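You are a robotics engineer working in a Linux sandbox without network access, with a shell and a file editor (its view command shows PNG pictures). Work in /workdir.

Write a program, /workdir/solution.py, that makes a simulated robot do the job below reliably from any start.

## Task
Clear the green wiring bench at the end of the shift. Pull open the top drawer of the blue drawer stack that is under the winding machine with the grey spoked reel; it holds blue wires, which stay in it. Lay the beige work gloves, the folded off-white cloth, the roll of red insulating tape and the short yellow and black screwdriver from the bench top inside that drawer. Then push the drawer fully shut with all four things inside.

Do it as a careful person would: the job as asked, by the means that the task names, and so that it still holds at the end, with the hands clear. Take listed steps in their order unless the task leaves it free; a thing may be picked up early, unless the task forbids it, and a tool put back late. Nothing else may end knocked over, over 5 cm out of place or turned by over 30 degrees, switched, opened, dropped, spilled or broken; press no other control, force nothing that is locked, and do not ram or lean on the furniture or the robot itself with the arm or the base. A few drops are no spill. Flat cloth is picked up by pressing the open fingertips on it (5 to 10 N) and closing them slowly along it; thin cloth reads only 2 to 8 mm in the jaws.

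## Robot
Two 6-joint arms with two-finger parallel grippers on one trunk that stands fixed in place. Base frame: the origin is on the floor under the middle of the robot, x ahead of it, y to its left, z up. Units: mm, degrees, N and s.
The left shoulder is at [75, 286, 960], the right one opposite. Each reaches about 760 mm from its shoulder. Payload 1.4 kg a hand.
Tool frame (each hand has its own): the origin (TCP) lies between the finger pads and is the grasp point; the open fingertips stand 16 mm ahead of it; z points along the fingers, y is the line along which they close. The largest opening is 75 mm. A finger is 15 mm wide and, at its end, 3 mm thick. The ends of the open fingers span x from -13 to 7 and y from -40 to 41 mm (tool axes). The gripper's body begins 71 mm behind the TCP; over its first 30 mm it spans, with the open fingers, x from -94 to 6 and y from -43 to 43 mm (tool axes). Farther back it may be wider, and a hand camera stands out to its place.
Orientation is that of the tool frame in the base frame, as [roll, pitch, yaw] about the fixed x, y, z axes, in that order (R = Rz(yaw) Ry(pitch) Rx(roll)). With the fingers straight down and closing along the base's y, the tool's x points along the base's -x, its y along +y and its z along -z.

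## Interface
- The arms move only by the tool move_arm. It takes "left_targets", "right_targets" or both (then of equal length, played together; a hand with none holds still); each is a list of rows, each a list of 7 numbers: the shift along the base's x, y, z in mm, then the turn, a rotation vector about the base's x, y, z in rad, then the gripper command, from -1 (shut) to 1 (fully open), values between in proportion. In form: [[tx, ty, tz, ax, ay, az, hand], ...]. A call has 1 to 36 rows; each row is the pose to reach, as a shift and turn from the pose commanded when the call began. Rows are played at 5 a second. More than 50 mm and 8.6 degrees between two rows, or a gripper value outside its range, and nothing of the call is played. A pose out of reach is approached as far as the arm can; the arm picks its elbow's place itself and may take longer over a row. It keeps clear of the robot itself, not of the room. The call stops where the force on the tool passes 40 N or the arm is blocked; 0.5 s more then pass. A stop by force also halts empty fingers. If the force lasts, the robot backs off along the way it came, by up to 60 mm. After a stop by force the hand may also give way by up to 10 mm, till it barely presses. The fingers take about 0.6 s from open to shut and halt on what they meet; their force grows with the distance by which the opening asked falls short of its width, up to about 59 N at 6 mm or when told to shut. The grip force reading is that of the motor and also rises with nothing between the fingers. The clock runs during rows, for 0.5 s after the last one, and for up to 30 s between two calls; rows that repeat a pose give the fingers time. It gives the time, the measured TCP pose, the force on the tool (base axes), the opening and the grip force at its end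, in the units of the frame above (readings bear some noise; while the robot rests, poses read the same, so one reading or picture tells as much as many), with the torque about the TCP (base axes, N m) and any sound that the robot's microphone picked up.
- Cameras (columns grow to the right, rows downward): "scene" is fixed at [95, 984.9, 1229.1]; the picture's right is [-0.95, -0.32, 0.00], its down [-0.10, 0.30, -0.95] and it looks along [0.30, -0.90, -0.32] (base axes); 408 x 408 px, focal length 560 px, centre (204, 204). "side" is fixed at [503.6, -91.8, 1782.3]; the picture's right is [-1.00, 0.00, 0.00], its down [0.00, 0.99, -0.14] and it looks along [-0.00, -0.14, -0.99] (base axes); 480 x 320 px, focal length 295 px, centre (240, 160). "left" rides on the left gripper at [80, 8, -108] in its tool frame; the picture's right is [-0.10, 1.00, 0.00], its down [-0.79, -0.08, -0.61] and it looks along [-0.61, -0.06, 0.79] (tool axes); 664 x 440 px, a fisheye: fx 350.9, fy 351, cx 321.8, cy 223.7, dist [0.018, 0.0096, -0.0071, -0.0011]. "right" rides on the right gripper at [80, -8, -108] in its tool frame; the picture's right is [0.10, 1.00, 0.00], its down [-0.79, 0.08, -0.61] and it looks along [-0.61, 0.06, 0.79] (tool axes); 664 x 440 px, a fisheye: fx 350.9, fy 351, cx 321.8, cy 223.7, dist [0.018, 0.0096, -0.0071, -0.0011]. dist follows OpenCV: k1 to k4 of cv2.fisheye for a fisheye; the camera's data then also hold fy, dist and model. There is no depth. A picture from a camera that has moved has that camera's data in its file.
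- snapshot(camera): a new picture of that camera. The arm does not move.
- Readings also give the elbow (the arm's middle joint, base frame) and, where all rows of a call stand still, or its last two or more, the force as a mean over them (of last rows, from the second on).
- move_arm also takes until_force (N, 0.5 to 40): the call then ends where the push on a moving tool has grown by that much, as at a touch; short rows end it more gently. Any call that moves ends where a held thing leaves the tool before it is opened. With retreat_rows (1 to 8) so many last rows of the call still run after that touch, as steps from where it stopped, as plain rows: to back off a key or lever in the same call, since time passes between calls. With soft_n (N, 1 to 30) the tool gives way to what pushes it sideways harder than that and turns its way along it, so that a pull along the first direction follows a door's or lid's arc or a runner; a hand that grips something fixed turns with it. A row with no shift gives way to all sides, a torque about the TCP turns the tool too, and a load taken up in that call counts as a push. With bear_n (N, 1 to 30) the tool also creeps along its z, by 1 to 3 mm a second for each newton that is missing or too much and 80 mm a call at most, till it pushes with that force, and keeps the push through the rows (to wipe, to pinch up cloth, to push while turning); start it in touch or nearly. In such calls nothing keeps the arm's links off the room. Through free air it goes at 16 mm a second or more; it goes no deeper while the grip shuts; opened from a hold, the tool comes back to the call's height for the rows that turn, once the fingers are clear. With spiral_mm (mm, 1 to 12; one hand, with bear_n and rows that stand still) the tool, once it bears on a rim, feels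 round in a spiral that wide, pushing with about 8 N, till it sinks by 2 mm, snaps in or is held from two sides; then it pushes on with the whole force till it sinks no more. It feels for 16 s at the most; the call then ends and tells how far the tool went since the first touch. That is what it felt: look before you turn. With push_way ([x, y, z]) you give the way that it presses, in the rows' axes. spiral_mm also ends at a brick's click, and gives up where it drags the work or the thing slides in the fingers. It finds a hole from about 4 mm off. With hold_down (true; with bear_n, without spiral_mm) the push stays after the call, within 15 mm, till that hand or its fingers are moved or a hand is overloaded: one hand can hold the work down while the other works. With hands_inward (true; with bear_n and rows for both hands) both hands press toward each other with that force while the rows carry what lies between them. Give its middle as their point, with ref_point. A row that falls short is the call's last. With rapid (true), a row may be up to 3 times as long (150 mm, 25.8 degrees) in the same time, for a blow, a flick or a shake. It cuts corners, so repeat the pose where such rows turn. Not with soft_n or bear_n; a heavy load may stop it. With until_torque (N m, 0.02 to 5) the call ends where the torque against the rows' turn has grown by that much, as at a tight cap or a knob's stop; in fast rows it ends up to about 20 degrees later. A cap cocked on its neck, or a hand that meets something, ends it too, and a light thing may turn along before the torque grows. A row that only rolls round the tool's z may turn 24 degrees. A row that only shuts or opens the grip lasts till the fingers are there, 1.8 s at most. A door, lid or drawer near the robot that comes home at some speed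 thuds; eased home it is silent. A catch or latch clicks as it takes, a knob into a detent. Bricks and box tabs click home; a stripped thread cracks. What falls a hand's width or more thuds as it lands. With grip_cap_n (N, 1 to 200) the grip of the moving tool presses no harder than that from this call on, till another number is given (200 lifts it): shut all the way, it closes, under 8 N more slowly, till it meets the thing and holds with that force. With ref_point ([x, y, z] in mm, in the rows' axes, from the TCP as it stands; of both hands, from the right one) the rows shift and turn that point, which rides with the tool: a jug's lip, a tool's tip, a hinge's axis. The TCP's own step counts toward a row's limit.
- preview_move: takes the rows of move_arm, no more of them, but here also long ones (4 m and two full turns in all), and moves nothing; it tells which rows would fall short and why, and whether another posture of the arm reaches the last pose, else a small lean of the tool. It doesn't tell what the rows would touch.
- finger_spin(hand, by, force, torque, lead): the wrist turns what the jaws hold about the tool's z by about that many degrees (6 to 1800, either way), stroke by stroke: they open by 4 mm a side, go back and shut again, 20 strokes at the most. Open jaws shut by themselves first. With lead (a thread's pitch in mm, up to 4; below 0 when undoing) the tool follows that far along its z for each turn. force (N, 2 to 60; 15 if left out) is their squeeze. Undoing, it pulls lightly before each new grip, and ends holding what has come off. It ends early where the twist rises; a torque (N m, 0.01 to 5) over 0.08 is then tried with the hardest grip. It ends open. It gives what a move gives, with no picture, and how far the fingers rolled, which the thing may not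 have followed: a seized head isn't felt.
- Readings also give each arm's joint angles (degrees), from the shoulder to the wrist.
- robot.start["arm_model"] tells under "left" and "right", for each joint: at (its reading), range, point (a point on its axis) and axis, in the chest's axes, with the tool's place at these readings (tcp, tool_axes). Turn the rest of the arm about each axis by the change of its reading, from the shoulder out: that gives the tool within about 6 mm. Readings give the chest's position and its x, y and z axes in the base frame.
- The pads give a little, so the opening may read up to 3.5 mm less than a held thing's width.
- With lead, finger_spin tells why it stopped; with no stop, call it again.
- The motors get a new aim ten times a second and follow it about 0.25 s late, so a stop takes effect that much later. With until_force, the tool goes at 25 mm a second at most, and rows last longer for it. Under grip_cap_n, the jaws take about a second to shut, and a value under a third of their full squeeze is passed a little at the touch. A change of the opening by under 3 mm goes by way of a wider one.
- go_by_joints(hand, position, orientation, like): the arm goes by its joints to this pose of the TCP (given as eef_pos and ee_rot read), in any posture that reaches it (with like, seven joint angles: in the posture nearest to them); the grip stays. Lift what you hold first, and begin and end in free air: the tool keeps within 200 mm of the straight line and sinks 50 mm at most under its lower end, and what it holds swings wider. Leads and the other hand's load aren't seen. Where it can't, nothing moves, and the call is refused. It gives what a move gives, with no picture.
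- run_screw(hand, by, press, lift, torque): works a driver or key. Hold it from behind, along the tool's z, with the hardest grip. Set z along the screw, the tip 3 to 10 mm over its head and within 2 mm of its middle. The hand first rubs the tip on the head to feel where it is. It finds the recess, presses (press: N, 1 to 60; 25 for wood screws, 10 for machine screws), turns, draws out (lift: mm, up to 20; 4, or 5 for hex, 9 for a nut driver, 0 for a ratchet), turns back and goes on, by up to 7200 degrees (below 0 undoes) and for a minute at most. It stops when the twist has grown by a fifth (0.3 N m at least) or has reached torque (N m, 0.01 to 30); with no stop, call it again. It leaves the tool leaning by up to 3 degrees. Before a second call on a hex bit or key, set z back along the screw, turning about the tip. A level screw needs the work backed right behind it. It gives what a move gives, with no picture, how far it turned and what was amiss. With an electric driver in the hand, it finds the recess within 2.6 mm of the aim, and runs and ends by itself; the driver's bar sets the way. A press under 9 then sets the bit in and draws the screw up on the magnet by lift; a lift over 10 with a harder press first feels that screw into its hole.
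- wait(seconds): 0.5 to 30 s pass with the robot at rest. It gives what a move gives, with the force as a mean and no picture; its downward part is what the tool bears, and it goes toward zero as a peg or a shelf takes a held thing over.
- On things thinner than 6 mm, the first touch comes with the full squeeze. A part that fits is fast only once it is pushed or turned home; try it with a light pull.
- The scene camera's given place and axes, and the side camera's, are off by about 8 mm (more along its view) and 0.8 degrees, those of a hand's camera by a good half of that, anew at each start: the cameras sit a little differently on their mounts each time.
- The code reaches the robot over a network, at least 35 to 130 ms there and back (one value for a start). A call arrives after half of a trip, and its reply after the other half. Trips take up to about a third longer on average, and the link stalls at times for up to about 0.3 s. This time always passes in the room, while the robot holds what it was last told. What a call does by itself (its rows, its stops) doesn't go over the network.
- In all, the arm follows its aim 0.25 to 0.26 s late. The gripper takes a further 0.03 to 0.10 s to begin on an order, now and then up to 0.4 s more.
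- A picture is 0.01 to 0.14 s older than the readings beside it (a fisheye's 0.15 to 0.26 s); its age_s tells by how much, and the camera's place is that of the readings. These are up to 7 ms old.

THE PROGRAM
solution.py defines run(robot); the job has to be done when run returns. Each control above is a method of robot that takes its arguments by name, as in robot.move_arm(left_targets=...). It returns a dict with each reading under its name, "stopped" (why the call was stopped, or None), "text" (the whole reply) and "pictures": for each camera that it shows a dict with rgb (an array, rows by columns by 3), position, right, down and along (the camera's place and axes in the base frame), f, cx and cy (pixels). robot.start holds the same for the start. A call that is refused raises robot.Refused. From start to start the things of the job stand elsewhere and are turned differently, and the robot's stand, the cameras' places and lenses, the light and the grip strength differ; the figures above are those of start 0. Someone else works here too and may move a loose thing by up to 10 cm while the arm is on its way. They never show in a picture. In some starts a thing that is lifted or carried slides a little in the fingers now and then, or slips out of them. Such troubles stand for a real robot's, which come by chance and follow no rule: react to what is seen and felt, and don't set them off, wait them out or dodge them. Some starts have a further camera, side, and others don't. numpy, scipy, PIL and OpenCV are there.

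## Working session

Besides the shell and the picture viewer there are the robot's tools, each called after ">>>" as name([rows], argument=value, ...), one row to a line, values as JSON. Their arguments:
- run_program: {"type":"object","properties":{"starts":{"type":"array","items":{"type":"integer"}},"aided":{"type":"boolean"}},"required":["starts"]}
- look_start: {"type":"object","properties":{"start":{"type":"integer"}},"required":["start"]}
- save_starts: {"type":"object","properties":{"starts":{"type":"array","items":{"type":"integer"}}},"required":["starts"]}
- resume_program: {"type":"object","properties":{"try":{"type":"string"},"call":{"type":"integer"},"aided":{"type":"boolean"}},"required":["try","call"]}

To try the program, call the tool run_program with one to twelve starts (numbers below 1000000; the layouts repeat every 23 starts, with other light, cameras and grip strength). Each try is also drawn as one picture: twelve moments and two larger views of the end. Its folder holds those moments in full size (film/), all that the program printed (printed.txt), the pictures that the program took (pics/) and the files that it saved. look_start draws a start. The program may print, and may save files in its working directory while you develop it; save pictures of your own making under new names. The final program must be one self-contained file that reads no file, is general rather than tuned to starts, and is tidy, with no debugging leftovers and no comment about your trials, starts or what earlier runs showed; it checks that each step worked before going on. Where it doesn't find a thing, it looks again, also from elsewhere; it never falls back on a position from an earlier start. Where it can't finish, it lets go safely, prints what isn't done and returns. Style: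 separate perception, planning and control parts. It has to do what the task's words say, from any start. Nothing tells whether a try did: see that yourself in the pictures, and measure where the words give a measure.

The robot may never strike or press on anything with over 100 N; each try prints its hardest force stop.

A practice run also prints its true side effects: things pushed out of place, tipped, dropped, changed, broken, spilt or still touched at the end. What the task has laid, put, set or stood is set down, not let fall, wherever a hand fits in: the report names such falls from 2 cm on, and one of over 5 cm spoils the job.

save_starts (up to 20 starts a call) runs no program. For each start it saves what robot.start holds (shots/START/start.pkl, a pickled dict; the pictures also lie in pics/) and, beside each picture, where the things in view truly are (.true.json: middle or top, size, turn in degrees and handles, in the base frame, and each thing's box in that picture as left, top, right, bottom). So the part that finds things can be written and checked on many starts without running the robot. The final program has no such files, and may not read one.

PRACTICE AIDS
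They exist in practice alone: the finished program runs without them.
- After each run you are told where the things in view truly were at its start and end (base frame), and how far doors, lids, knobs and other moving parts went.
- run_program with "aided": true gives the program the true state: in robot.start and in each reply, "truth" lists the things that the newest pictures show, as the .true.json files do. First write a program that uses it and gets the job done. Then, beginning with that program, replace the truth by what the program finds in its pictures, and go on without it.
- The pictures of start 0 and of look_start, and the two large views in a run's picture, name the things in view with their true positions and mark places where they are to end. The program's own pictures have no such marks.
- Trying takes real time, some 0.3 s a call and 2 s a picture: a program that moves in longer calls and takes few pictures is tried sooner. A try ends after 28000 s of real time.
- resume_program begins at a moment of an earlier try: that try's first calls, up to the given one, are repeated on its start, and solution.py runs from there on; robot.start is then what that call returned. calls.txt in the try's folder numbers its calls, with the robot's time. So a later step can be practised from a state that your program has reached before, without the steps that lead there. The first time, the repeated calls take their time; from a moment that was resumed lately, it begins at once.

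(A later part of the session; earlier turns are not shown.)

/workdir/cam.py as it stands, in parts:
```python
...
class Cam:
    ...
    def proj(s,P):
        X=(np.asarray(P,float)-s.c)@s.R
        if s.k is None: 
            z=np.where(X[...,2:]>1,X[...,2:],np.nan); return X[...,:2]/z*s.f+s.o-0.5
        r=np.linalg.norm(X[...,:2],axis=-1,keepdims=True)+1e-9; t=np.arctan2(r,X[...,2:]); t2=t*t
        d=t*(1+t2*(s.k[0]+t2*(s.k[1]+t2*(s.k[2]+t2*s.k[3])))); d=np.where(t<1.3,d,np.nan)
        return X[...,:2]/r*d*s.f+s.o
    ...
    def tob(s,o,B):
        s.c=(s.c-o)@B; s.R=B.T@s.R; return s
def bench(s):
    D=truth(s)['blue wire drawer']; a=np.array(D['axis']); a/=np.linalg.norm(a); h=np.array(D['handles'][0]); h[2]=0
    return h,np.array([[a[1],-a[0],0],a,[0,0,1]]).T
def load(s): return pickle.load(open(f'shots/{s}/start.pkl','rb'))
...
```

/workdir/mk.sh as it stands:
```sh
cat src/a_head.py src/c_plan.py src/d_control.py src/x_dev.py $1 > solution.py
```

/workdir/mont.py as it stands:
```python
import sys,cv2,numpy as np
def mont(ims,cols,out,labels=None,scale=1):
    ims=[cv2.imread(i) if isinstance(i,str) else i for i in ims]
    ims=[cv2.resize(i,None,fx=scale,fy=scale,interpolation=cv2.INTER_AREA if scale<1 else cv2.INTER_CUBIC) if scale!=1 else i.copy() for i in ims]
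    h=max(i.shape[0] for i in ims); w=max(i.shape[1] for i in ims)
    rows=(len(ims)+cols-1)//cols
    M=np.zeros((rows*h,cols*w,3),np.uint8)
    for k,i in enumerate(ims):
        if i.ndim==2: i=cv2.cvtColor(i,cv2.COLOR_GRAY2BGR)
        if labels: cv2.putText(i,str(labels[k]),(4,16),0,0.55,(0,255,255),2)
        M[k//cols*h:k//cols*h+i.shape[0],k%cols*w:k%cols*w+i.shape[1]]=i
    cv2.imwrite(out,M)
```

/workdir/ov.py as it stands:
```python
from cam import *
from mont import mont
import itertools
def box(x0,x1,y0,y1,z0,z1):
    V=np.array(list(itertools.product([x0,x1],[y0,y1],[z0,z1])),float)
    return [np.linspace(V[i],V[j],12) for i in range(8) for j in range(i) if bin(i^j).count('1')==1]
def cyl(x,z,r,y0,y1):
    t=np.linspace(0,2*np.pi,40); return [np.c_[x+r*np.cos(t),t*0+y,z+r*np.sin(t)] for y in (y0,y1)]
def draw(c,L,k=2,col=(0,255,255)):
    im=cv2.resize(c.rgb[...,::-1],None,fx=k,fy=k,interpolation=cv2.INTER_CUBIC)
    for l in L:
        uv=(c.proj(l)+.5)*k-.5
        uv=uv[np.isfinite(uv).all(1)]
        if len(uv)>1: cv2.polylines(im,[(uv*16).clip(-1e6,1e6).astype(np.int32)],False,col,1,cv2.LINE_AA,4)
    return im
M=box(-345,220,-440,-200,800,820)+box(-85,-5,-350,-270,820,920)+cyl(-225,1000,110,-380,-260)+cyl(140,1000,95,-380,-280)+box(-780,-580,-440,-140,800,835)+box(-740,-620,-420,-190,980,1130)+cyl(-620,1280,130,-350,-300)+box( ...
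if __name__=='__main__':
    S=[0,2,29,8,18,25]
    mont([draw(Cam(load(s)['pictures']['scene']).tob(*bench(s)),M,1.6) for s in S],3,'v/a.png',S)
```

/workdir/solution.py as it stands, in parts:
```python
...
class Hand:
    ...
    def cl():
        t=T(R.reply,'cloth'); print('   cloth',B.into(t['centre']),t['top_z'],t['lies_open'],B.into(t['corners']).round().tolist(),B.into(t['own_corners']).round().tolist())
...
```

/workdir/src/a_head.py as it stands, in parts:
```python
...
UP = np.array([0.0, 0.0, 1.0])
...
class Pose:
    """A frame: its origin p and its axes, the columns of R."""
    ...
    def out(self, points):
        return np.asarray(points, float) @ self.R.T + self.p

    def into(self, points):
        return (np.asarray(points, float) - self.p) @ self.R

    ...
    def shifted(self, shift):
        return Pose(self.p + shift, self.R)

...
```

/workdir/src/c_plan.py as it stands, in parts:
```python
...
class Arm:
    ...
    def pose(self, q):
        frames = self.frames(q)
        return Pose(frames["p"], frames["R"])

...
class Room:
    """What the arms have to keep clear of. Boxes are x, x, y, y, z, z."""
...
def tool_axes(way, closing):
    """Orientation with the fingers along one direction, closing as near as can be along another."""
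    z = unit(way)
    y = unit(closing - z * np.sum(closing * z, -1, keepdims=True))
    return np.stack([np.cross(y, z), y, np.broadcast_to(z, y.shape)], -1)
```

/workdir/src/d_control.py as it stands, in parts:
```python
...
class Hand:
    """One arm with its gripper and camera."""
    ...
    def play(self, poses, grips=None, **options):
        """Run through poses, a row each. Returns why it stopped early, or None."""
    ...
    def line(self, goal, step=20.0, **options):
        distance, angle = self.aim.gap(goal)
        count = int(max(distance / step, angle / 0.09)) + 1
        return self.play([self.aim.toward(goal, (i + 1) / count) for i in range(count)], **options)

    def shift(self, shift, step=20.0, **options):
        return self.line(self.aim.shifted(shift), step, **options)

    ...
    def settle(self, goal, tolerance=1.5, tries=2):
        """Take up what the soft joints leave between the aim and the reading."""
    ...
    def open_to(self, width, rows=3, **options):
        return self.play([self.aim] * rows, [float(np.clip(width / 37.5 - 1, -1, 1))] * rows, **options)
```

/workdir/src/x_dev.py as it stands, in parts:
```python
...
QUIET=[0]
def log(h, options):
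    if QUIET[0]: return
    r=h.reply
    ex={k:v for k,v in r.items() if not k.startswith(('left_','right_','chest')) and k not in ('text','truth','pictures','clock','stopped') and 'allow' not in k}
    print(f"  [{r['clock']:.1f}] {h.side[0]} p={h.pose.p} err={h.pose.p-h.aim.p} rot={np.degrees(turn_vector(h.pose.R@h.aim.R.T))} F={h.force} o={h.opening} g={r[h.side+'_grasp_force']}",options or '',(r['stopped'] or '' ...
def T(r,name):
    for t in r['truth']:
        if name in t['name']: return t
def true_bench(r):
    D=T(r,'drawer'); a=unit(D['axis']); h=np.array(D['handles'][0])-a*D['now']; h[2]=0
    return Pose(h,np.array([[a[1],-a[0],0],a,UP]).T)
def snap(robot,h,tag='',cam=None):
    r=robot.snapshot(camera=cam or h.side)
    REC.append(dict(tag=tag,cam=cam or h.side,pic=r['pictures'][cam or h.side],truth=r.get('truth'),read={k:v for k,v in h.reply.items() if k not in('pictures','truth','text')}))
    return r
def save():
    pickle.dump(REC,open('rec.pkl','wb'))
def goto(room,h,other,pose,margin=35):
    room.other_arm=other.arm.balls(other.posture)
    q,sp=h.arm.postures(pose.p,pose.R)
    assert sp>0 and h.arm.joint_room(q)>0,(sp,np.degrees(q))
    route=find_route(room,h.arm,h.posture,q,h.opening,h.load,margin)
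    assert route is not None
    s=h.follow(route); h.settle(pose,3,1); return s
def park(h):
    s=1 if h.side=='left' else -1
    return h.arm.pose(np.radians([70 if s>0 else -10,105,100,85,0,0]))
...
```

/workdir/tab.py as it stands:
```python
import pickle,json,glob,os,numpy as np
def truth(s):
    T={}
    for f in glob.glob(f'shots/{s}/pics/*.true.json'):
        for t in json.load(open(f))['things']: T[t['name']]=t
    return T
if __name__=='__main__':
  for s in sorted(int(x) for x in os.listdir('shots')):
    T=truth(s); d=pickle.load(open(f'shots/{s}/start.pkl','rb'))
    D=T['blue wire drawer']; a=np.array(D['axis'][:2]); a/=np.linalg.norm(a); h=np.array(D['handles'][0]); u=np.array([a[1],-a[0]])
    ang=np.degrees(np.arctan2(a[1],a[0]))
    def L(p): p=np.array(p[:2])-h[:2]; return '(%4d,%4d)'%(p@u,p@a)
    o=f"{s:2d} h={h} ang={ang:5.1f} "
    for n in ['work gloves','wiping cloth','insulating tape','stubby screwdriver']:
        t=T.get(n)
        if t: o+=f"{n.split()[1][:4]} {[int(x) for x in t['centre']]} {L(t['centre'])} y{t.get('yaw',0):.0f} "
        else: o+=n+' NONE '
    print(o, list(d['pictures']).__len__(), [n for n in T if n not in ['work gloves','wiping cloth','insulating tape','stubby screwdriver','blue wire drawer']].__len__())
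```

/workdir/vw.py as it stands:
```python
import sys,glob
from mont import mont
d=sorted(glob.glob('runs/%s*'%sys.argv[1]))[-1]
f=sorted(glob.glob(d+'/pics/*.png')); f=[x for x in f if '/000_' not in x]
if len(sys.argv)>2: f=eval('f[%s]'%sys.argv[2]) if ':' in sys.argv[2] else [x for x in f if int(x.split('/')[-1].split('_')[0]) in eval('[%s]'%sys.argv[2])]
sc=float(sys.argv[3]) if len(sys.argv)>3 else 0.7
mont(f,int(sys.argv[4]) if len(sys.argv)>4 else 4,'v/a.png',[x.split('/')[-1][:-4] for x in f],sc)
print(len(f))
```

>>> run_program(starts=[0], aided=true)

```text
start 0: the program crashed; ended at 31 s after 19 calls; force stops 0; side effects: wiper is still touched; picture: runs/008_start0/film.png
truly, at the start (base frame, mm): blue wire drawer middle [768.0, -145.0, 641.0], slid to 0.0 (shut 0.0, open 400.0); work gloves middle [486.0, -228.0, 813.0], turned 45.0 degrees; wiping cloth middle [530.0, -503.0, 803.0], its own corners [[530.0, -595.0, 801.0], [535.0, -592.0, 803.0], [531.0, -589.0, 804.0], [526.0, -590.0, 806.0]], 27% lying open; insulating tape middle [696.0, -55.0, 809.0], turned 153.0 degrees; stubby screwdriver middle [305.0, -414.0, 816.0], turned 176.0 degrees; terminal crimper power switch middle [316.0, -599.0, 1030.0], turned to 0.0 degrees (shut 0.0, open 90.0)
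truly, at the end (base frame, mm): blue wire drawer middle [768.0, -145.0, 641.0], slid to 0.0 (shut 0.0, open 400.0); work gloves middle [486.0, -228.0, 813.0], turned 45.0 degrees; wiping cloth middle [486.0, -471.0, 866.0], its own corners [[472.0, -559.0, 803.0], [477.0, -555.0, 803.0], [504.0, -520.0, 925.0], [506.0, -522.0, 931.0]], 15% lying open; insulating tape middle [696.0, -55.0, 809.0], turned 153.0 degrees; stubby screwdriver middle [305.0, -414.0, 816.0], turned 176.0 degrees; terminal crimper power switch middle [316.0, -599.0, 1030.0], turned to 0.0 degrees (shut 0.0, open 90.0); terminal crimper ram middle [345.0, -670.0, 925.0], slid to -0.0 (shut 0.0, open 22.0); lead coiler zero button middle [758.0, -207.0, 870.0], slid to -0.0 (shut 0.0, open 4.0)
truly, parts that move: blue wire drawer slides from 0 (shut) to 400 (open) mm: 0 at the start, 0 to 0 on the way, 0 at the end; terminal crimper power switch turns from 0 (shut) to 90 (open) degrees: 0 at the start, 0 to 0 on the way, 0 at the end; terminal crimper ram slides from 0 (shut) to 22 (open) mm: -0 at the start, -0 to -0 on the way, -0 at the end; terminal crimper crimp button slides from 0 (shut) to 4 (open) mm: -0 at the start, -0 to -0 on the way, -0 at the end; lead coiler zero button slides from 0 (shut) to 4 (open) mm: -0 at the start, -0 to -0 on the way, -0 at the end
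  822.1] err=[ 4.4 -2.9 22.1] rot=[-0.7 -1.5 -0.3] F=[ 2.  -1.2  0.3] o=75.0 g=0.1 {'until_force': 6} stopped in row 9 (right hand): the force on the tool changed by as muc 
  [18.3] r p=[ 516.8 -507.8  820.4] err=[ 2.5 -1.8 -1.7] rot=[-0.2 -0.5 -0.1] F=[-6.7  2.9  2.5] o=75.0 g=0.0 {'bear_n': 8}  
  [23.7] r p=[ 536.4 -516.8  816.4] err=[ 22.1 -10.8  -5.7] rot=[-1.6 -3.5 -0.1] F=[-6.4  2.8  5.8] o=2.2 g=47.6 {'bear_n': 8}  
  [24.9] r p=[ 536.4 -516.8  816.5] err=[ 22.1 -10.8  -5.6] rot=[-1.6 -3.5 -0.1] F=[-5.9  2.4  8.7] o=2.2 g=47.0   
   cloth [-394.6 -309.7  806. ] 835.0 0.23 [[-344.0, -235.0, 804.0], [-469.0, -264.0, 802.0], [-448.0, -380.0, 801.0], [-327.0, -354.0, 835.0]] [[-448.0, -380.0, 801.0], [-441.0, -380.0, 803.0], [-444.0, -369.0, 803.0], [-448.0, -370.0, 804.0]]
  [26.9] r p=[ 521.6 -510.4  835.6] err=[  7.3  -4.4 -46.5] rot=[ 0.4  0.9 -0.2] F=[ 3.4 -2.1 -0.5] o=2.2 g=47.5   
   cloth [-403.1 -299.8  806. ] 829.0 0.25 [[-344.0, -231.0, 802.0], [-472.0, -245.0, 806.0], [-463.0, -370.0, 801.0], [-341.0, -359.0, 801.0]] [[-463.0, -370.0, 801.0], [-456.0, -370.0, 803.0], [-457.0, -345.0, 805.0], [-458.0, -349.0, 816.0]]
  [28.9] r p=[ 507.6 -496.7  890.7] err=[  7.4  -4.8 -51.4] rot=[ 0.7  1.3 -0.1] F=[-1.2  0.8 -3.3] o=2.2 g=47.8   
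   cloth [-415.8 -292.7  823. ] 884.0 0.24 [[-368.0, -222.0, 801.0], [-481.0, -267.0, 842.0], [-468.0, -375.0, 801.0], [-341.0, -348.0, 801.0]] [[-468.0, -375.0, 801.0], [-462.0, -375.0, 803.0], [-460.0, -324.0, 861.0], [-455.0, -332.0, 866.0]]
  [31.2] r p=[ 483.4 -469.   955.7] err=[ 11.5  -5.4 -46.4] rot=[0.7 0.4 0. ] F=[-0.8 -1.  -1.8] o=2.2 g=46.8   
   cloth [-429.2 -245.4  866. ] 950.0 0.15 [[-369.0, -191.0, 860.0], [-501.0, -274.0, 815.0], [-501.0, -298.0, 802.0], [-373.0, -277.0, 801.0]] [[-501.0, -298.0, 802.0], [-494.0, -299.0, 803.0], [-450.0, -292.0, 925.0], [-451.0, -296.0, 931.0]]
Traceback (most recent call last):
  File "solution.py", line 450, in run
    goto(room,L,R,G.shifted(-way*70)); snap(robot,L,'gl')
    ~~~~^^^^^^^^^^^^^^^^^^^^^^^^^^^^^
  File "solution.py", line 415, in goto
    assert sp>0 and h.arm.joint_room(q)>0,(sp,np.degrees(q))
           ^^^^^^^^^^^^^^^^^^^^^^^^^^^^^^
AssertionError: (np.float64(218.58049116522199), array([-48.3,  29.2, 109.6, -75.4,   3.3, -90.3]))
```

```bash
cd /workdir; python3 vw.py 008 : 0.7 4; cut -c1-150 runs/008*/printed.txt | head -5
```

```text
8
  [4.1] l p=[129.1 490.1 994.4] err=[0.1 0.6 1.7] rot=[-0.1  0.3  0.1] F=[2.4 0.9 1.7] o=75.0 g=0.0   
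  [12.5] r p=[ 510.2 -503.4  886.5] err=[ 0.3 -0.3  6.5] rot=[ 0.1 -0.4 -0.2] F=[-9.3  3.8 -0.3] o=75.0 g=0.0   
  [13.2] r p=[ 511.3 -503.8  882. ] err=[ 1.4 -0.7  2. ] rot=[-0.1 -0.6 -0.2] F=[-1.   0.6  2.5] o=75.0 g=0.2   
  [14.5] r p=[ 511.  -504.1  842.2] err=[ 1.1 -1.   2.2] rot=[-0.1 -0.7 -0.2] F=[ 1.7 -0.6  1.7] o=75.0 g=0.0   
  [16.9] r p=[ 514.3 -506.   822.1] err=[ 4.4 -2.9 22.1] rot=[-0.7 -1.5 -0.3] F=[ 2.  -1.2  0.3] o=75.0 g=0.1 {'until_force': 6} stopped in row 9 (rig
```

View /workdir/v/a.png

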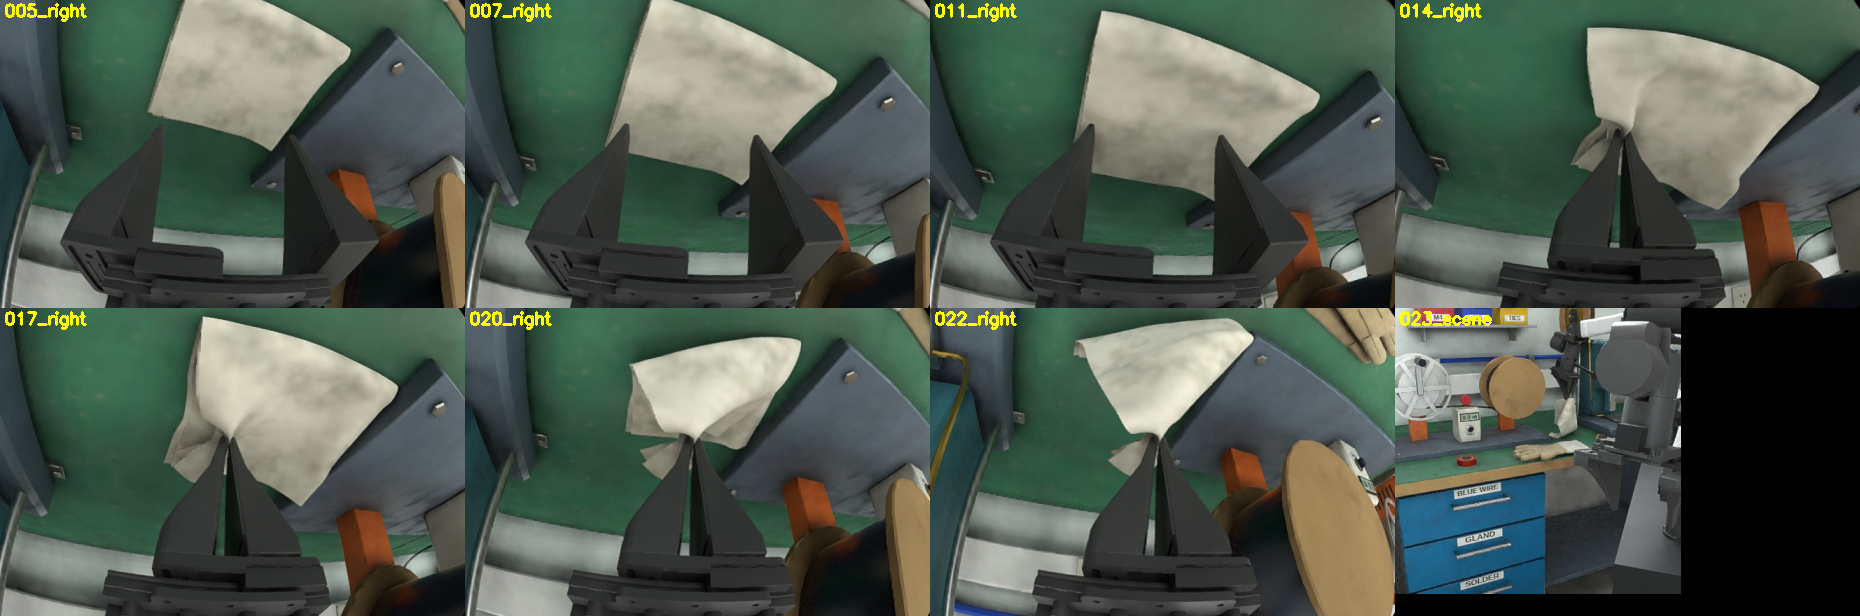

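```bash
cd /workdir; cat >> src/x_dev.py <<'E'
def slope(a,t): return -a*np.cos(np.radians(t))-UP*np.sin(np.radians(t))
def open_drawer(room,L,R,D=370):
    B=room.bench; a=B.R[:,1]; QUIET[0]=1
    way=slope(a,25); G=Pose(B.out([0,0,699]),tool_axes(way,-UP))
    goto(room,L,R,G.shifted(-way*60)); L.open_to(55); L.line(G,8); L.settle(G); L.open_to(0,4,grip_cap_n=30)
    QUIET[0]=0
    L.line(Pose(B.out([0,D+8,699]),tool_axes(slope(a,35),-UP)),14)
    L.open_to(55,grip_cap_n=200); L.shift(-slope(a,50)*50); room.drawn=T(L.reply,'drawer')['now']; print('drawn',room.drawn)
def show(h,B,name):
    t=T(h.reply,name)
    if not t: print('   no',name); return
    if name=='cloth': print('   cloth',B.into(t['centre']),t['top_z'],t['lies_open'],B.into(t['corners']).round().tolist(),B.into(t['own_corners']).round().tolist())
    else: print('   ',name,B.into(t['centre']),t['yaw'],t['tilt'],t['foot_top_z'])
E
cat > e2.py <<'E'
def run(robot):
    L,R=Hand(robot,'left'),Hand(robot,'right')
    B=true_bench(robot.start); room=Room(B)
    u,a=B.R[:,0],B.R[:,1]
    gl=lambda: show(L,B,'gloves'); cl=lambda: show(R,B,'cloth')
    try:
        goto(room,R,L,R.arm.pose(np.radians([-20,105,100,85,0,0])))
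        open_drawer(room,L,R)
        way=slope(a,5)
        G=Pose(B.out([-245,2,813]),tool_axes(way,-UP))
        goto(room,L,R,G.shifted(-way*45)); snap(robot,L,'gl')
        L.open_to(60); L.line(G,8); L.settle(G); snap(robot,L,'gl'); gl()
        L.open_to(0,5); gl(); snap(robot,L,'gl')
        L.shift(UP*30,5); gl(); snap(robot,L,'gl')
        L.line(Pose(B.out([12,40,860]),tool_axes(slope(a,8),-UP)),20); gl()
        L.line(Pose(B.out([12,170,860]),tool_axes(slope(a,30),-UP)),20); gl(); snap(robot,L,'gl')
        L.line(Pose(B.out([12,130,760]),tool_axes(slope(a,42),-UP)),15); gl()
        L.line(Pose(B.out([12,50,735]),tool_axes(slope(a,42),-UP)),15); gl(); snap(robot,L,'gl')
        L.shift(-UP*30,4,until_force=4); gl()
        far=L.aim.p+slope(a,42)*150
        for t,w in [(34,33),(26,40),(18,48),(10,57),(5,66)]:
            L.play([Pose(far-slope(a,t)*148,L.aim.R)]*2,[w/37.5-1]*2); gl(); snap(robot,L,'gl')
        L.shift(a*30,5); gl()
        L.shift(-slope(a,60)*150); gl(); snap(robot,L,'gl')
        goto(room,L,R,park(L))
        P=Pose(B.out([-425,-245,880]),tool_axes(-UP,a))
        goto(room,R,L,P); snap(robot,R,'cloth')
        R.shift(-UP*45); snap(robot,R,'cloth')
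        R.shift(-UP*35,4,until_force=6)
        R.shift(-UP*15,5)
        R.play([R.aim]*12,list(np.linspace(1,-1,12))); snap(robot,R,'cloth')
        R.open_to(0); cl()
        for k in range(3):
            R.shift(UP*60+a*20*k,10); cl(); snap(robot,R,'cloth')
        snap(robot,R,'cloth','scene');snap(robot,R,'cloth','side')
    finally: save()
E
sh mk.sh e2.py
```

```text
(no output)
```

>>> run_program(starts=[0], aided=true)

```text
start 0: the program ran to its end; ended at 92 s after 63 calls; force stops 1, the hardest at 40 N; side effects: wiper is still touched; picture: runs/009_start0/film.png
truly, at the start (base frame, mm): blue wire drawer middle [768.0, -145.0, 641.0], slid to 0.0 (shut 0.0, open 400.0); work gloves middle [486.0, -228.0, 813.0], turned 45.0 degrees; wiping cloth middle [530.0, -503.0, 803.0], its own corners [[530.0, -595.0, 801.0], [535.0, -592.0, 803.0], [531.0, -589.0, 804.0], [526.0, -590.0, 806.0]], 27% lying open; insulating tape middle [696.0, -55.0, 809.0], turned 153.0 degrees; stubby screwdriver middle [305.0, -414.0, 816.0], turned 176.0 degrees; terminal crimper power switch middle [316.0, -599.0, 1030.0], turned to 0.0 degrees (shut 0.0, open 90.0)
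truly, at the end (base frame, mm): blue wire drawer middle [509.0, 113.0, 641.0], slid to 365.1 (shut 0.0, open 400.0); work gloves middle [585.0, 47.0, 618.0], turned 38.0 degrees; blue wire drawer top [541.0, 81.0, 605.0], turned -135.0 degrees; wiping cloth middle [457.0, -431.0, 933.0], its own corners [[403.0, -466.0, 868.0], [407.0, -464.0, 871.0], [417.0, -476.0, 875.0], [417.0, -479.0, 885.0]], 8% lying open; insulating tape middle [770.0, -24.0, 809.0], turned 68.0 degrees; stubby screwdriver middle [305.0, -414.0, 816.0], turned 176.0 degrees; terminal crimper power switch middle [316.0, -599.0, 1030.0], turned to 0.0 degrees (shut 0.0, open 90.0); terminal crimper ram middle [345.0, -670.0, 925.0], slid to -0.0 (shut 0.0, open 22.0); lead coiler zero button middle [758.0, -207.0, 870.0], slid to -0.0 (shut 0.0, open 4.0)
truly, parts that move: blue wire drawer slides from 0 (shut) to 400 (open) mm: 0 at the start, 0 to 365.2 on the way, 365.1 at the end; terminal crimper power switch turns from 0 (shut) to 90 (open) degrees: 0 at the start, 0 to 0 on the way, 0 at the end; terminal crimper crimp button slides from 0 (shut) to 4 (open) mm: -0 at the start, -0 to -0 on the way, -0 at the end; terminal crimper ram slides from 0 (shut) to 22 (open) mm: -0 at the start, -0 to -0 on the way, -0 at the end; lead coiler zero button slides from 0 (shut) to 4 (open) mm: -0 at the start, -0 to -0 on the way, -0 at the end; gland drawer slides from 0 (shut) to 400 (open) mm: 0 at the start, 0 to 0 on the way, 0 at the end; bearing heater power switch turns from 0 (shut) to 90 (open) degrees: 0 at the start, 0 to 0 on the way, 0 at the end; solder drawer slides from 0 (shut) to 400 (open) mm: 0 at the start, 0 to 0 on the way, 0 at the end
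o far': '1, the hardest at 40 N'}
  [69.6] r p=[ 487.9 -466.9  879.8] err=[-0.8  0.9 -0.2] rot=[-0.1  0.2  0.1] F=[-8.7  1.4 -0.9] o=75.0 g=0.1   {'stops so far': '1, the hardest at 40 N'}
  [70.8] r p=[ 493.1 -468.5  838.1] err=[ 4.4 -0.7  3.1] rot=[-0.3 -0.7  0.1] F=[ 0.9 -0.4  0.6] o=75.0 g=0.1   {'stops so far': '1, the hardest at 40 N'}
  [73.2] r p=[ 493.9 -469.4  819.7] err=[ 5.2 -1.6 19.7] rot=[-0.4 -1.  -0. ] F=[ 0.5 -0.2  1.3] o=75.0 g=0.1 {'until_force': 6} stopped in row 8 (right hand): the force on the tool changed by as muc {'stops so far': '1, the hardest at 40 N'}
  [74.5] r p=[ 495.8 -469.9  818.6] err=[ 1.9 -0.5 13.9] rot=[-0.2 -0.5  0.1] F=[ 5.7 -1.9  6.7] o=75.0 g=0.0   {'stops so far': '1, the hardest at 40 N'}
  [84.0] r p=[ 502.6 -474.8  820. ] err=[ 8.7 -5.4 15.3] rot=[-1.7 -2.1  0.1] F=[-2.3  0.7  4. ] o=6.4 g=11.2   {'stops so far': '1, the hardest at 40 N'}
  [85.2] r p=[ 502.6 -474.8  820. ] err=[ 8.7 -5.4 15.3] rot=[-1.8 -2.1  0.1] F=[-2.   0.6  3.8] o=6.4 g=10.8   {'stops so far': '1, the hardest at 40 N'}
   cloth [-418.6 -287.1  807. ] 831.0 0.21 [[-458.0, -225.0, 807.0], [-490.0, -339.0, 801.0], [-361.0, -351.0, 801.0], [-363.0, -235.0, 810.0]] [[-490.0, -339.0, 801.0], [-484.0, -340.0, 803.0], [-484.0, -336.0, 804.0], [-487.0, -332.0, 806.0]]
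  [87.2] r p=[ 491.8 -469.7  853.8] err=[ -2.1  -0.3 -10.9] rot=[-0.1  1.   0.1] F=[ 0.6 -1.  -2.3] o=6.0 g=7.9   {'stops so far': '1, the hardest at 40 N'}
   cloth [-423.6 -268.   823. ] 863.0 0.18 [[-469.0, -217.0, 842.0], [-495.0, -311.0, 801.0], [-365.0, -325.0, 801.0], [-368.0, -223.0, 843.0]] [[-495.0, -311.0, 801.0], [-489.0, -313.0, 803.0], [-489.0, -309.0, 804.0], [-491.0, -303.0, 806.0]]
  [89.2] r p=[ 478.5 -457.3  914.5] err=[ -1.3  -2.  -10.2] rot=[-0.1  1.1  0.2] F=[ 3.9 -2.3 -1.6] o=6.0 g=8.1   {'stops so far': '1, the hardest at 40 N'}
   cloth [-422.8 -234.8  871. ] 924.0 0.08 [[-471.0, -201.0, 901.0], [-486.0, -241.0, 824.0], [-368.0, -279.0, 826.0], [-365.0, -212.0, 907.0]] [[-486.0, -223.0, 807.0], [-482.0, -225.0, 810.0], [-484.0, -240.0, 814.0], [-486.0, -241.0, 824.0]]
  [91.4] r p=[ 451.7 -429.5  975.2] err=[ 0.2 -2.5 -9.5] rot=[-0.1  1.   0.2] F=[ 0.6 -1.6 -2.4] o=6.0 g=7.9   {'stops so far': '1, the hardest at 40 N'}
   cloth [-421.4 -195.2  933. ] 985.0 0.08 [[-470.0, -161.0, 962.0], [-484.0, -199.0, 885.0], [-366.0, -239.0, 886.0], [-363.0, -174.0, 968.0]] [[-484.0, -176.0, 869.0], [-481.0, -178.0, 872.0], [-482.0, -197.0, 875.0], [-484.0, -199.0, 885.0]]
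```

```bash
cd /workdir; sed -i "s/if 'stopped' not in k}/if 'stop' not in k}/" src/x_dev.py; python3 vw.py 009 : 0.55 5; sed "s/{'stops so far[^}]*}//" runs/009*/printed.txt | cut -c1-170 | head -48
```

```text
20
  [2.2] r p=[ 249.9 -369.1  994.4] err=[ 0.7 -0.4  1.7] rot=[-0.1  0.5 -0.2] F=[ 3.4 -1.4  3. ] o=75.0 g=0.0   
  [21.5] l p=[352.4 266.3 697.9] err=[ 3.7 -7.  -1.1] rot=[-0.6 -0.8 -0.6] F=[ 3.5 -4.  -0.4] o=11.8 g=26.0   
  [23.3] l p=[353.7 266.3 697.6] err=[ 5.  -7.  -1.4] rot=[-0.6 -0.9 -0.8] F=[ 0.6 -0.4 -1. ] o=55.4 g=0.0 {'grip_cap_n': 200}  
  [24.5] l p=[326.1 294.  731.8] err=[ 0.1 -2.  -5.5] rot=[0.1 0.8 0.4] F=[ 0.6 -1.5 -4.5] o=55.4 g=0.1   
drawn 365.2
  [31.0] l p=[ 408.9 -133.6  820.8] err=[-0.7  0.5  3.9] rot=[ 0.5 -0.5 -0.1] F=[-0.7  1.6  5.1] o=55.4 g=0.1   
  [31.7] l p=[ 409.8 -134.2  816.1] err=[ 0.2 -0.1 -0.8] rot=[-0.3 -0.1  0. ] F=[-3.1  2.7  4.7] o=55.4 g=0.1   
  [33.8] l p=[ 410.2 -133.9  816.3] err=[ 0.6  0.2 -0.6] rot=[-0.2 -0.2  0. ] F=[ 0.1 -0.2 -0.2] o=60.4 g=0.1   
  [35.5] l p=[ 441.5 -166.2  818.4] err=[ 0.2 -0.4  5.4] rot=[-1.1 -0.6  0. ] F=[-4.4  3.1  5.7] o=60.4 g=0.0   
  [36.3] l p=[ 440.5 -166.6  811.1] err=[-0.8 -0.8 -1.9] rot=[ 0.1  0.3 -0. ] F=[-1.6  2.2  2.6] o=60.4 g=0.0   
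  [37.0] l p=[ 441.4 -165.9  811.1] err=[ 0.1 -0.1 -1.9] rot=[0.2 0.2 0.1] F=[-1.2 -0.2  0.2] o=60.4 g=0.0   
    gloves [-257.4  -73.5  813. ] 45.0 0 [800.0, 826.0]
  [38.9] l p=[ 441.4 -166.   810.8] err=[ 0.1 -0.2 -2.2] rot=[ 0.1  0.3 -0. ] F=[-2.3  1.9  2.9] o=25.8 g=58.4   
    gloves [-257.4  -73.5  814. ] 45.0 0 [798.0, 830.0]
  [40.9] l p=[ 439.7 -164.   822.9] err=[ -1.6   1.8 -20.1] rot=[1.5 1.5 0. ] F=[ 1.4 -2.8 -4.2] o=25.8 g=58.9   
    gloves [-257.4  -70.7  820. ] 45.0 10 [798.0, 841.0]
  [44.3] l p=[592.2  42.4 845.5] err=[ -4.   -0.4 -14.5] rot=[ 0.9  1.8 -0.2] F=[-2.8 -0.6 -0.4] o=25.8 g=59.1   
    gloves [ -4.2 -31.1 819. ] 45.0 31 [772.0, 865.0]
  [46.1] l p=[531.2 108.2 838. ] err=[ 26.9 -26.5 -22. ] rot=[-3.5 -1.7  1.2] F=[-0.7  1.1  1.3] o=25.8 g=58.9  stopped in row 7 (left hand): the force on the tool passed
    gloves [  7.8  78.5 774. ] 47.0 52 [693.0, 856.0]
  [47.9] l p=[530.3 107.7 761.3] err=[-2.3  1.3  1.3] rot=[-0.1 -0.2 -0.2] F=[-1.   1.  -0.8] o=25.8 g=58.8   
    gloves [  8.5 106.1 691. ] 45.0 69 [605.0, 776.0]
  [49.6] l p=[588.1  50.6 738.3] err=[-1.   0.8  3.3] rot=[-0.2 -0.8 -0.6] F=[-6.8  1.7  2.5] o=25.8 g=59.0   
    gloves [  9.2  34.6 677. ] 45.0 71 [601.0, 753.0]
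  [50.7] l p=[589.2  50.6 738.2] err=[ 0.1  0.8 33.2] rot=[-0.4 -0.8 -0.6] F=[ 1.3  0.  -0.7] o=25.8 g=58.7 {'until_force': 4} stopped in row 2 (left hand): the force on 
    gloves [  7.8  33.2 677. ] 45.0 70 [601.0, 753.0]
  [51.6] l p=[581.8  57.1 727.1] err=[ 0.5 -1.4  6.5] rot=[ 0.1 -0.1  0.2] F=[-0.4  0.4  2.1] o=32.8 g=0.4   
    gloves [  7.1  41.  669. ] 45.0 56 [596.0, 742.0]
  [52.7] l p=[574.3  63.9 707.7] err=[ 0.3 -1.9  5. ] rot=[ 0.3 -0.   0. ] F=[ 0.7 -1.  -0.5] o=39.8 g=0.2   
    gloves [  7.1  41.  660. ] 45.0 41 [596.0, 724.0]
  [53.7] l p=[570.4  69.8 689.3] err=[ 1.9 -1.5  5.7] rot=[ 0.4 -0.1  0.2] F=[ 0.6 -0.4  0.9] o=47.8 g=0.3   
    gloves [  7.1  41.  651. ] 44.0 29 [596.0, 705.0]
  [54.7] l p=[562.   73.8 665. ] err=[-3.  -1.   1.5] rot=[0.6 0.6 0.1] F=[-6.1  0.2  4.4] o=56.8 g=0.3   
    gloves [  6.4  46.  637. ] 44.0 6 [597.0, 678.0]
  [55.7] l p=[560.6  75.  653.2] err=[-3.2 -1.   2.5] rot=[0.6 0.4 0.2] F=[-2.9  1.1  2.6] o=66.0 g=0.5   
    gloves [  7.8  48.8 635. ] 43.0 6 [598.0, 673.0]
  [57.7] l p=[537.2  96.9 641.9] err=[-5.4 -0.3 -8.8] rot=[0.6 1.2 0.4] F=[ 4.1 -1.2 -4.1] o=66.0 g=0.0   
    gloves [  7.1  50.9 618. ] 38.0 0 [605.0, 631.0]
  [59.9] l p=[489.9 149.1 776.8] err=[ 0.4 -1.2 -3.8] rot=[ 0.4 -0.   0.4] F=[ 4.3 -1.5 -3.4] o=66.0 g=0.1   
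    gloves [  7.1  50.9 618. ] 38.0 0 [605.0, 631.0]
  [65.1] l p=[129.9 489.1 993.2] err=[ 0.9 -0.4  0.5] rot=[-1.2  0.   0.2] F=[-0.2 -0.2 -1.1] o=66.0 g=0.1   
  [65.9] l p=[128.5 490.3 995.6] err=[-0.5  0.8  2.9] rot=[-0.  -0.1 -0.2] F=[1.1 0.8 0.7] o=66.0 g=0.1   
  [68.9] r p=[ 484.9 -468.3  882.4] err=[-3.8 -0.5  2.4] rot=[ 0.   0.1 -0.7] F=[-7.5  1.3 -0.7] o=75.0 g=0.1   
  [69.6] r p=[ 487.9 -466.9  879.8] err=[-0.8  0.9 -0.2] rot=[-0.1  0.2  0.1] F=[-8.7  1.4 -0.9] o=75.0 g=0.1   
  [70.8] r p=[ 493.1 -468.5  838.1] err=[ 4.4 -0.7  3.1] rot=[-0.3 -0.7  0.1] F=[ 0.9 -0.4  0.6] o=75.0 g=0.1   
  [73.2] r p=[ 493.9 -469.4  819.7] err=[ 5.2 -1.6 19.7] rot=[-0.4 -1.  -0. ] F=[ 0.5 -0.2  1.3] o=75.0 g=0.1 {'until_force': 6} stopped in row 8 (right hand): the force 
  [74.5] r p=[ 495.8 -469.9  818.6] err=[ 1.9 -0.5 13.9] rot=[-0.2 -0.5  0.1] F=[ 5.7 -1.9  6.7] o=75.0 g=0.0   
  [84.0] r p=[ 502.6 -474.8  820. ] err=[ 8.7 -5.4 15.3] rot=[-1.7 -2.1  0.1] F=[-2.3  0.7  4. ] o=6.4 g=11.2   
```

View /workdir/v/a.png

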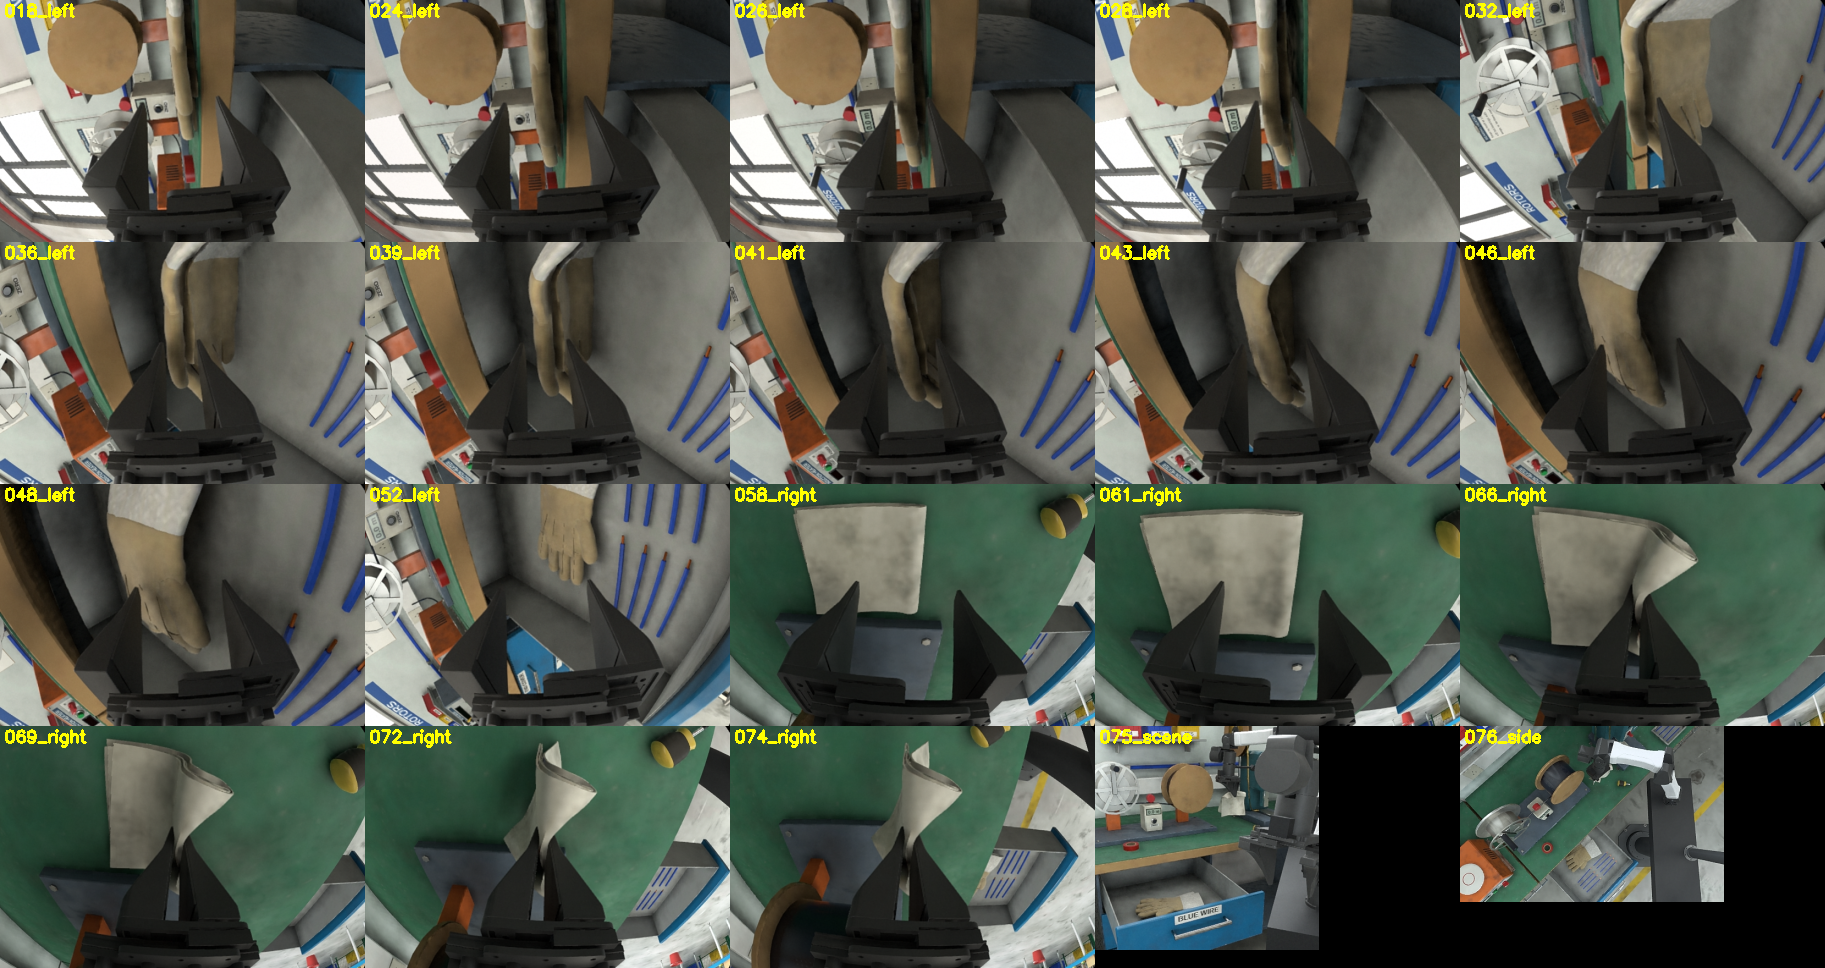

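```bash
cd /workdir; cat > t2.py <<'E'
from cam import *
from ov import *
from scipy.optimize import least_squares
from scipy.spatial.transform import Rotation as Rot
np.set_printoptions(precision=1,suppress=True)
def circ(c,r,z): t=np.linspace(0,2*np.pi,40); return np.c_[c[0]+r*np.cos(t),c[1]+r*np.sin(t),t*0+z]
def fit(pic,things):
    c=Cam(pic); R0=c.R.copy(); obs=[]
    for t in things:
        if 'box' not in t: continue
        b=np.array(t['box'],float)
        if 'tape' in t['name']: P=np.r_[circ(t['centre'],31,800),circ(t['centre'],31,819)]
        elif 'cloth' in t['name']: P=np.array(t['corners']); P=np.concatenate([np.linspace(P[i],P[i-1],8) for i in range(4)])+[0,0,2]
        elif 'screw' in t['name']:
            y=np.radians(t['yaw']); d=np.array([np.cos(y),np.sin(y),0]); n=np.array([-d[1],d[0],0]); P=np.array([t['centre']+d*i*47.5+n*j*18+[0,0,k*16.5] for i in(-1,1) for j in(-1,1) for k in (-1,1)])
        else: continue
        if b[0]<=1 or b[1]<=1 or b[2]>=662 or b[3]>=438: continue
        obs.append((P,b))
    if len(obs)<2: return None
    def res(x):
        c.R=Rot.from_rotvec(np.radians(x[:3])).as_matrix()@R0; c.c=np.array(pic['position'])+x[3:]
        return np.concatenate([(np.r_[c.proj(P).min(0),c.proj(P).max(0)]-b) for P,b in obs]+[x[3:]/8])
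    r=least_squares(res,np.zeros(6),loss='soft_l1'); return r.x,len(obs),np.sqrt(np.mean(r.fun**2))
if __name__=='__main__':
  for s in range(40):
    d=load(s); o=''
    for h in ['right','left']:
        f=fit(d['pictures'][h],json.load(open(f'shots/{s}/pics/000_{h}.true.json'))['things'])
        o+=f'{h} {f[0]} {f[1]} {f[2]:.1f} | ' if f else ''
    if s<24: print(s,o)
E
python3 t2.py
```

```text
0 right [  5.7   2.4  -2.9   9.  -18.2  26.6] 3 2.1 | 
1 right [-3.3  4.2  0.2 24.3 21.6 12.1] 3 7.8 | 
2 
3 right [-3.  -1.2  0.1 -2.9 15.5 -1.8] 3 9.6 | 
4 right [-0.3  0.7  2.2  3.7 -8.7  1.4] 3 3.3 | 
5 right [-0.   0.7 -4.5 20.9 37.5  0.4] 2 1.7 | 
6 right [-2.3  1.7  1.8 10.2 -2.8 12.4] 3 2.7 | left [ 0.1 -1.1 -4.3  1.1 -4.6  3.4] 2 2.5 | 
7 right [  1.2   0.6   3.1   8.1 -17.4  12. ] 2 5.7 | left [-0.6  1.9 -1.7  1.9 -1.4 17.8] 2 2.8 | 
8 right [-0.6  1.8 -1.5 12.3 -4.2  3.4] 2 3.7 | 
9 right [  3.1   4.    2.6  12.1 -25.8  26.3] 3 2.9 | left [ 1.5 -1.5 -1.4  4.2 -5.2  5.2] 2 2.6 | 
10 right [ 0.1 -0.3 -2.8  3.2  8.1 13.6] 3 3.0 | 
11 right [-0.6  1.3  0.8  6.1  0.9 -0.2] 3 8.5 | left [ 4.2 -2.1 -3.7 -3.5  6.9 -1. ] 2 6.7 | 
12 right [ 0.2  1.3  2.6 17.  11.  16.1] 3 2.0 | left [ 0.8 -2.7 -2.7 -0.6 -2.5  4.4] 2 1.6 | 
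13 right [ 2.3  0.3  1.4  4.6  0.8 16.6] 3 4.4 | 
14 right [-2.9 -1.5  2.  -3.9  3.6 -0.8] 3 4.1 | 
15 
16 right [-0.5  1.6 -1.6  4.9 -2.8  9.5] 2 7.3 | 
17 right [-0.9  6.3 -5.1 37.5 40.  38. ] 3 3.7 | 
18 left [ 0.3  0.1  1.2 -0.  -2.7 11.4] 3 4.2 | 
19 right [ -7.    5.1   2.6  32.   22.6 -21.6] 2 1.9 | 
20 right [  2.    0.8  -0.2   3.7 -13.4  24.9] 3 3.1 | 
21 right [-0.   1.9  0.4  4.9 -1.5 23.9] 3 3.1 | 
22 right [ -1.6   1.2   4.6   9.7 -17.3  14. ] 2 3.8 | 
23 right [  2.9  -3.1  -2.2 -12.5  -9.2   0. ] 3 7.7 | left [  0.   -0.4   1.5   0.1 -11.5  14.5] 2 2.2 | 
```

```bash
cd /workdir; cat > t3.py <<'E'
from cam import *
from scipy import ndimage
np.set_printoptions(precision=2,suppress=True)
pts={'green':[[100,-170,800],[-450,-200,800],[150,-60,800]],'plate':[[-200,-230,820],[50,-235,820]],'crplate':[[-610,-200,835]],'cloth':[[-440,-290,806]],'glove':[[-250,-80,826]],'cuff':[[-355,-70,826]],'blue':[[-150,-35,660],[150,-35,680],[-150,-35,500]],'edge':[[100,-20,782],[-100,-20,782]],'spool':[[-228,-255,1000]],'floor':[[100,300,0]]}
cols={'green':(0,255,0),'plate':(255,150,150),'crplate':(200,100,200),'cloth':(255,255,255),'glove':(100,200,255),'cuff':(200,200,200),'blue':(255,80,0),'edge':(0,120,255),'spool':(0,60,180),'floor':(90,90,90)}
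im=np.zeros((800,1500,3),np.uint8)
for s in range(40):
    d=load(s)
    for cn,p in d['pictures'].items():
        c=Cam(p).tob(*bench(s)); b=ndimage.median_filter(c.rgb,(3,3,1)).astype(float)+4
        for n,P in pts.items():
            if cn=='side' and n in('blue','edge'): continue
            for uv in c.proj(P):
                if np.isfinite(uv).all() and 0<uv[0]<b.shape[1]-1 and 0<uv[1]<b.shape[0]-1:
                    r,g,bl=b[int(uv[1]),int(uv[0])]
                    x,y=np.log(r/g),np.log(bl/g)
                    cv2.circle(im,(int(600+x*300),int(400-y*400)),2,cols[n],-1)
                    cv2.circle(im,(int(1200+(x-y)*200),int(790-g*3)),2,cols[n],-1)
for k in np.arange(-2,1,.25):
    cv2.putText(im,'%.2f'%k,(int(600+k*300),795),0,.35,(255,255,0)); cv2.putText(im,'%.2f'%k,(0,int(400-k*400)),0,.35,(255,255,0))
for i,(n,c) in enumerate(cols.items()): cv2.putText(im,n,(60,500+20*i),0,.5,c)
cv2.imwrite('v/a.png',im)
E
python3 t3.py
```

```text
(no output)
```

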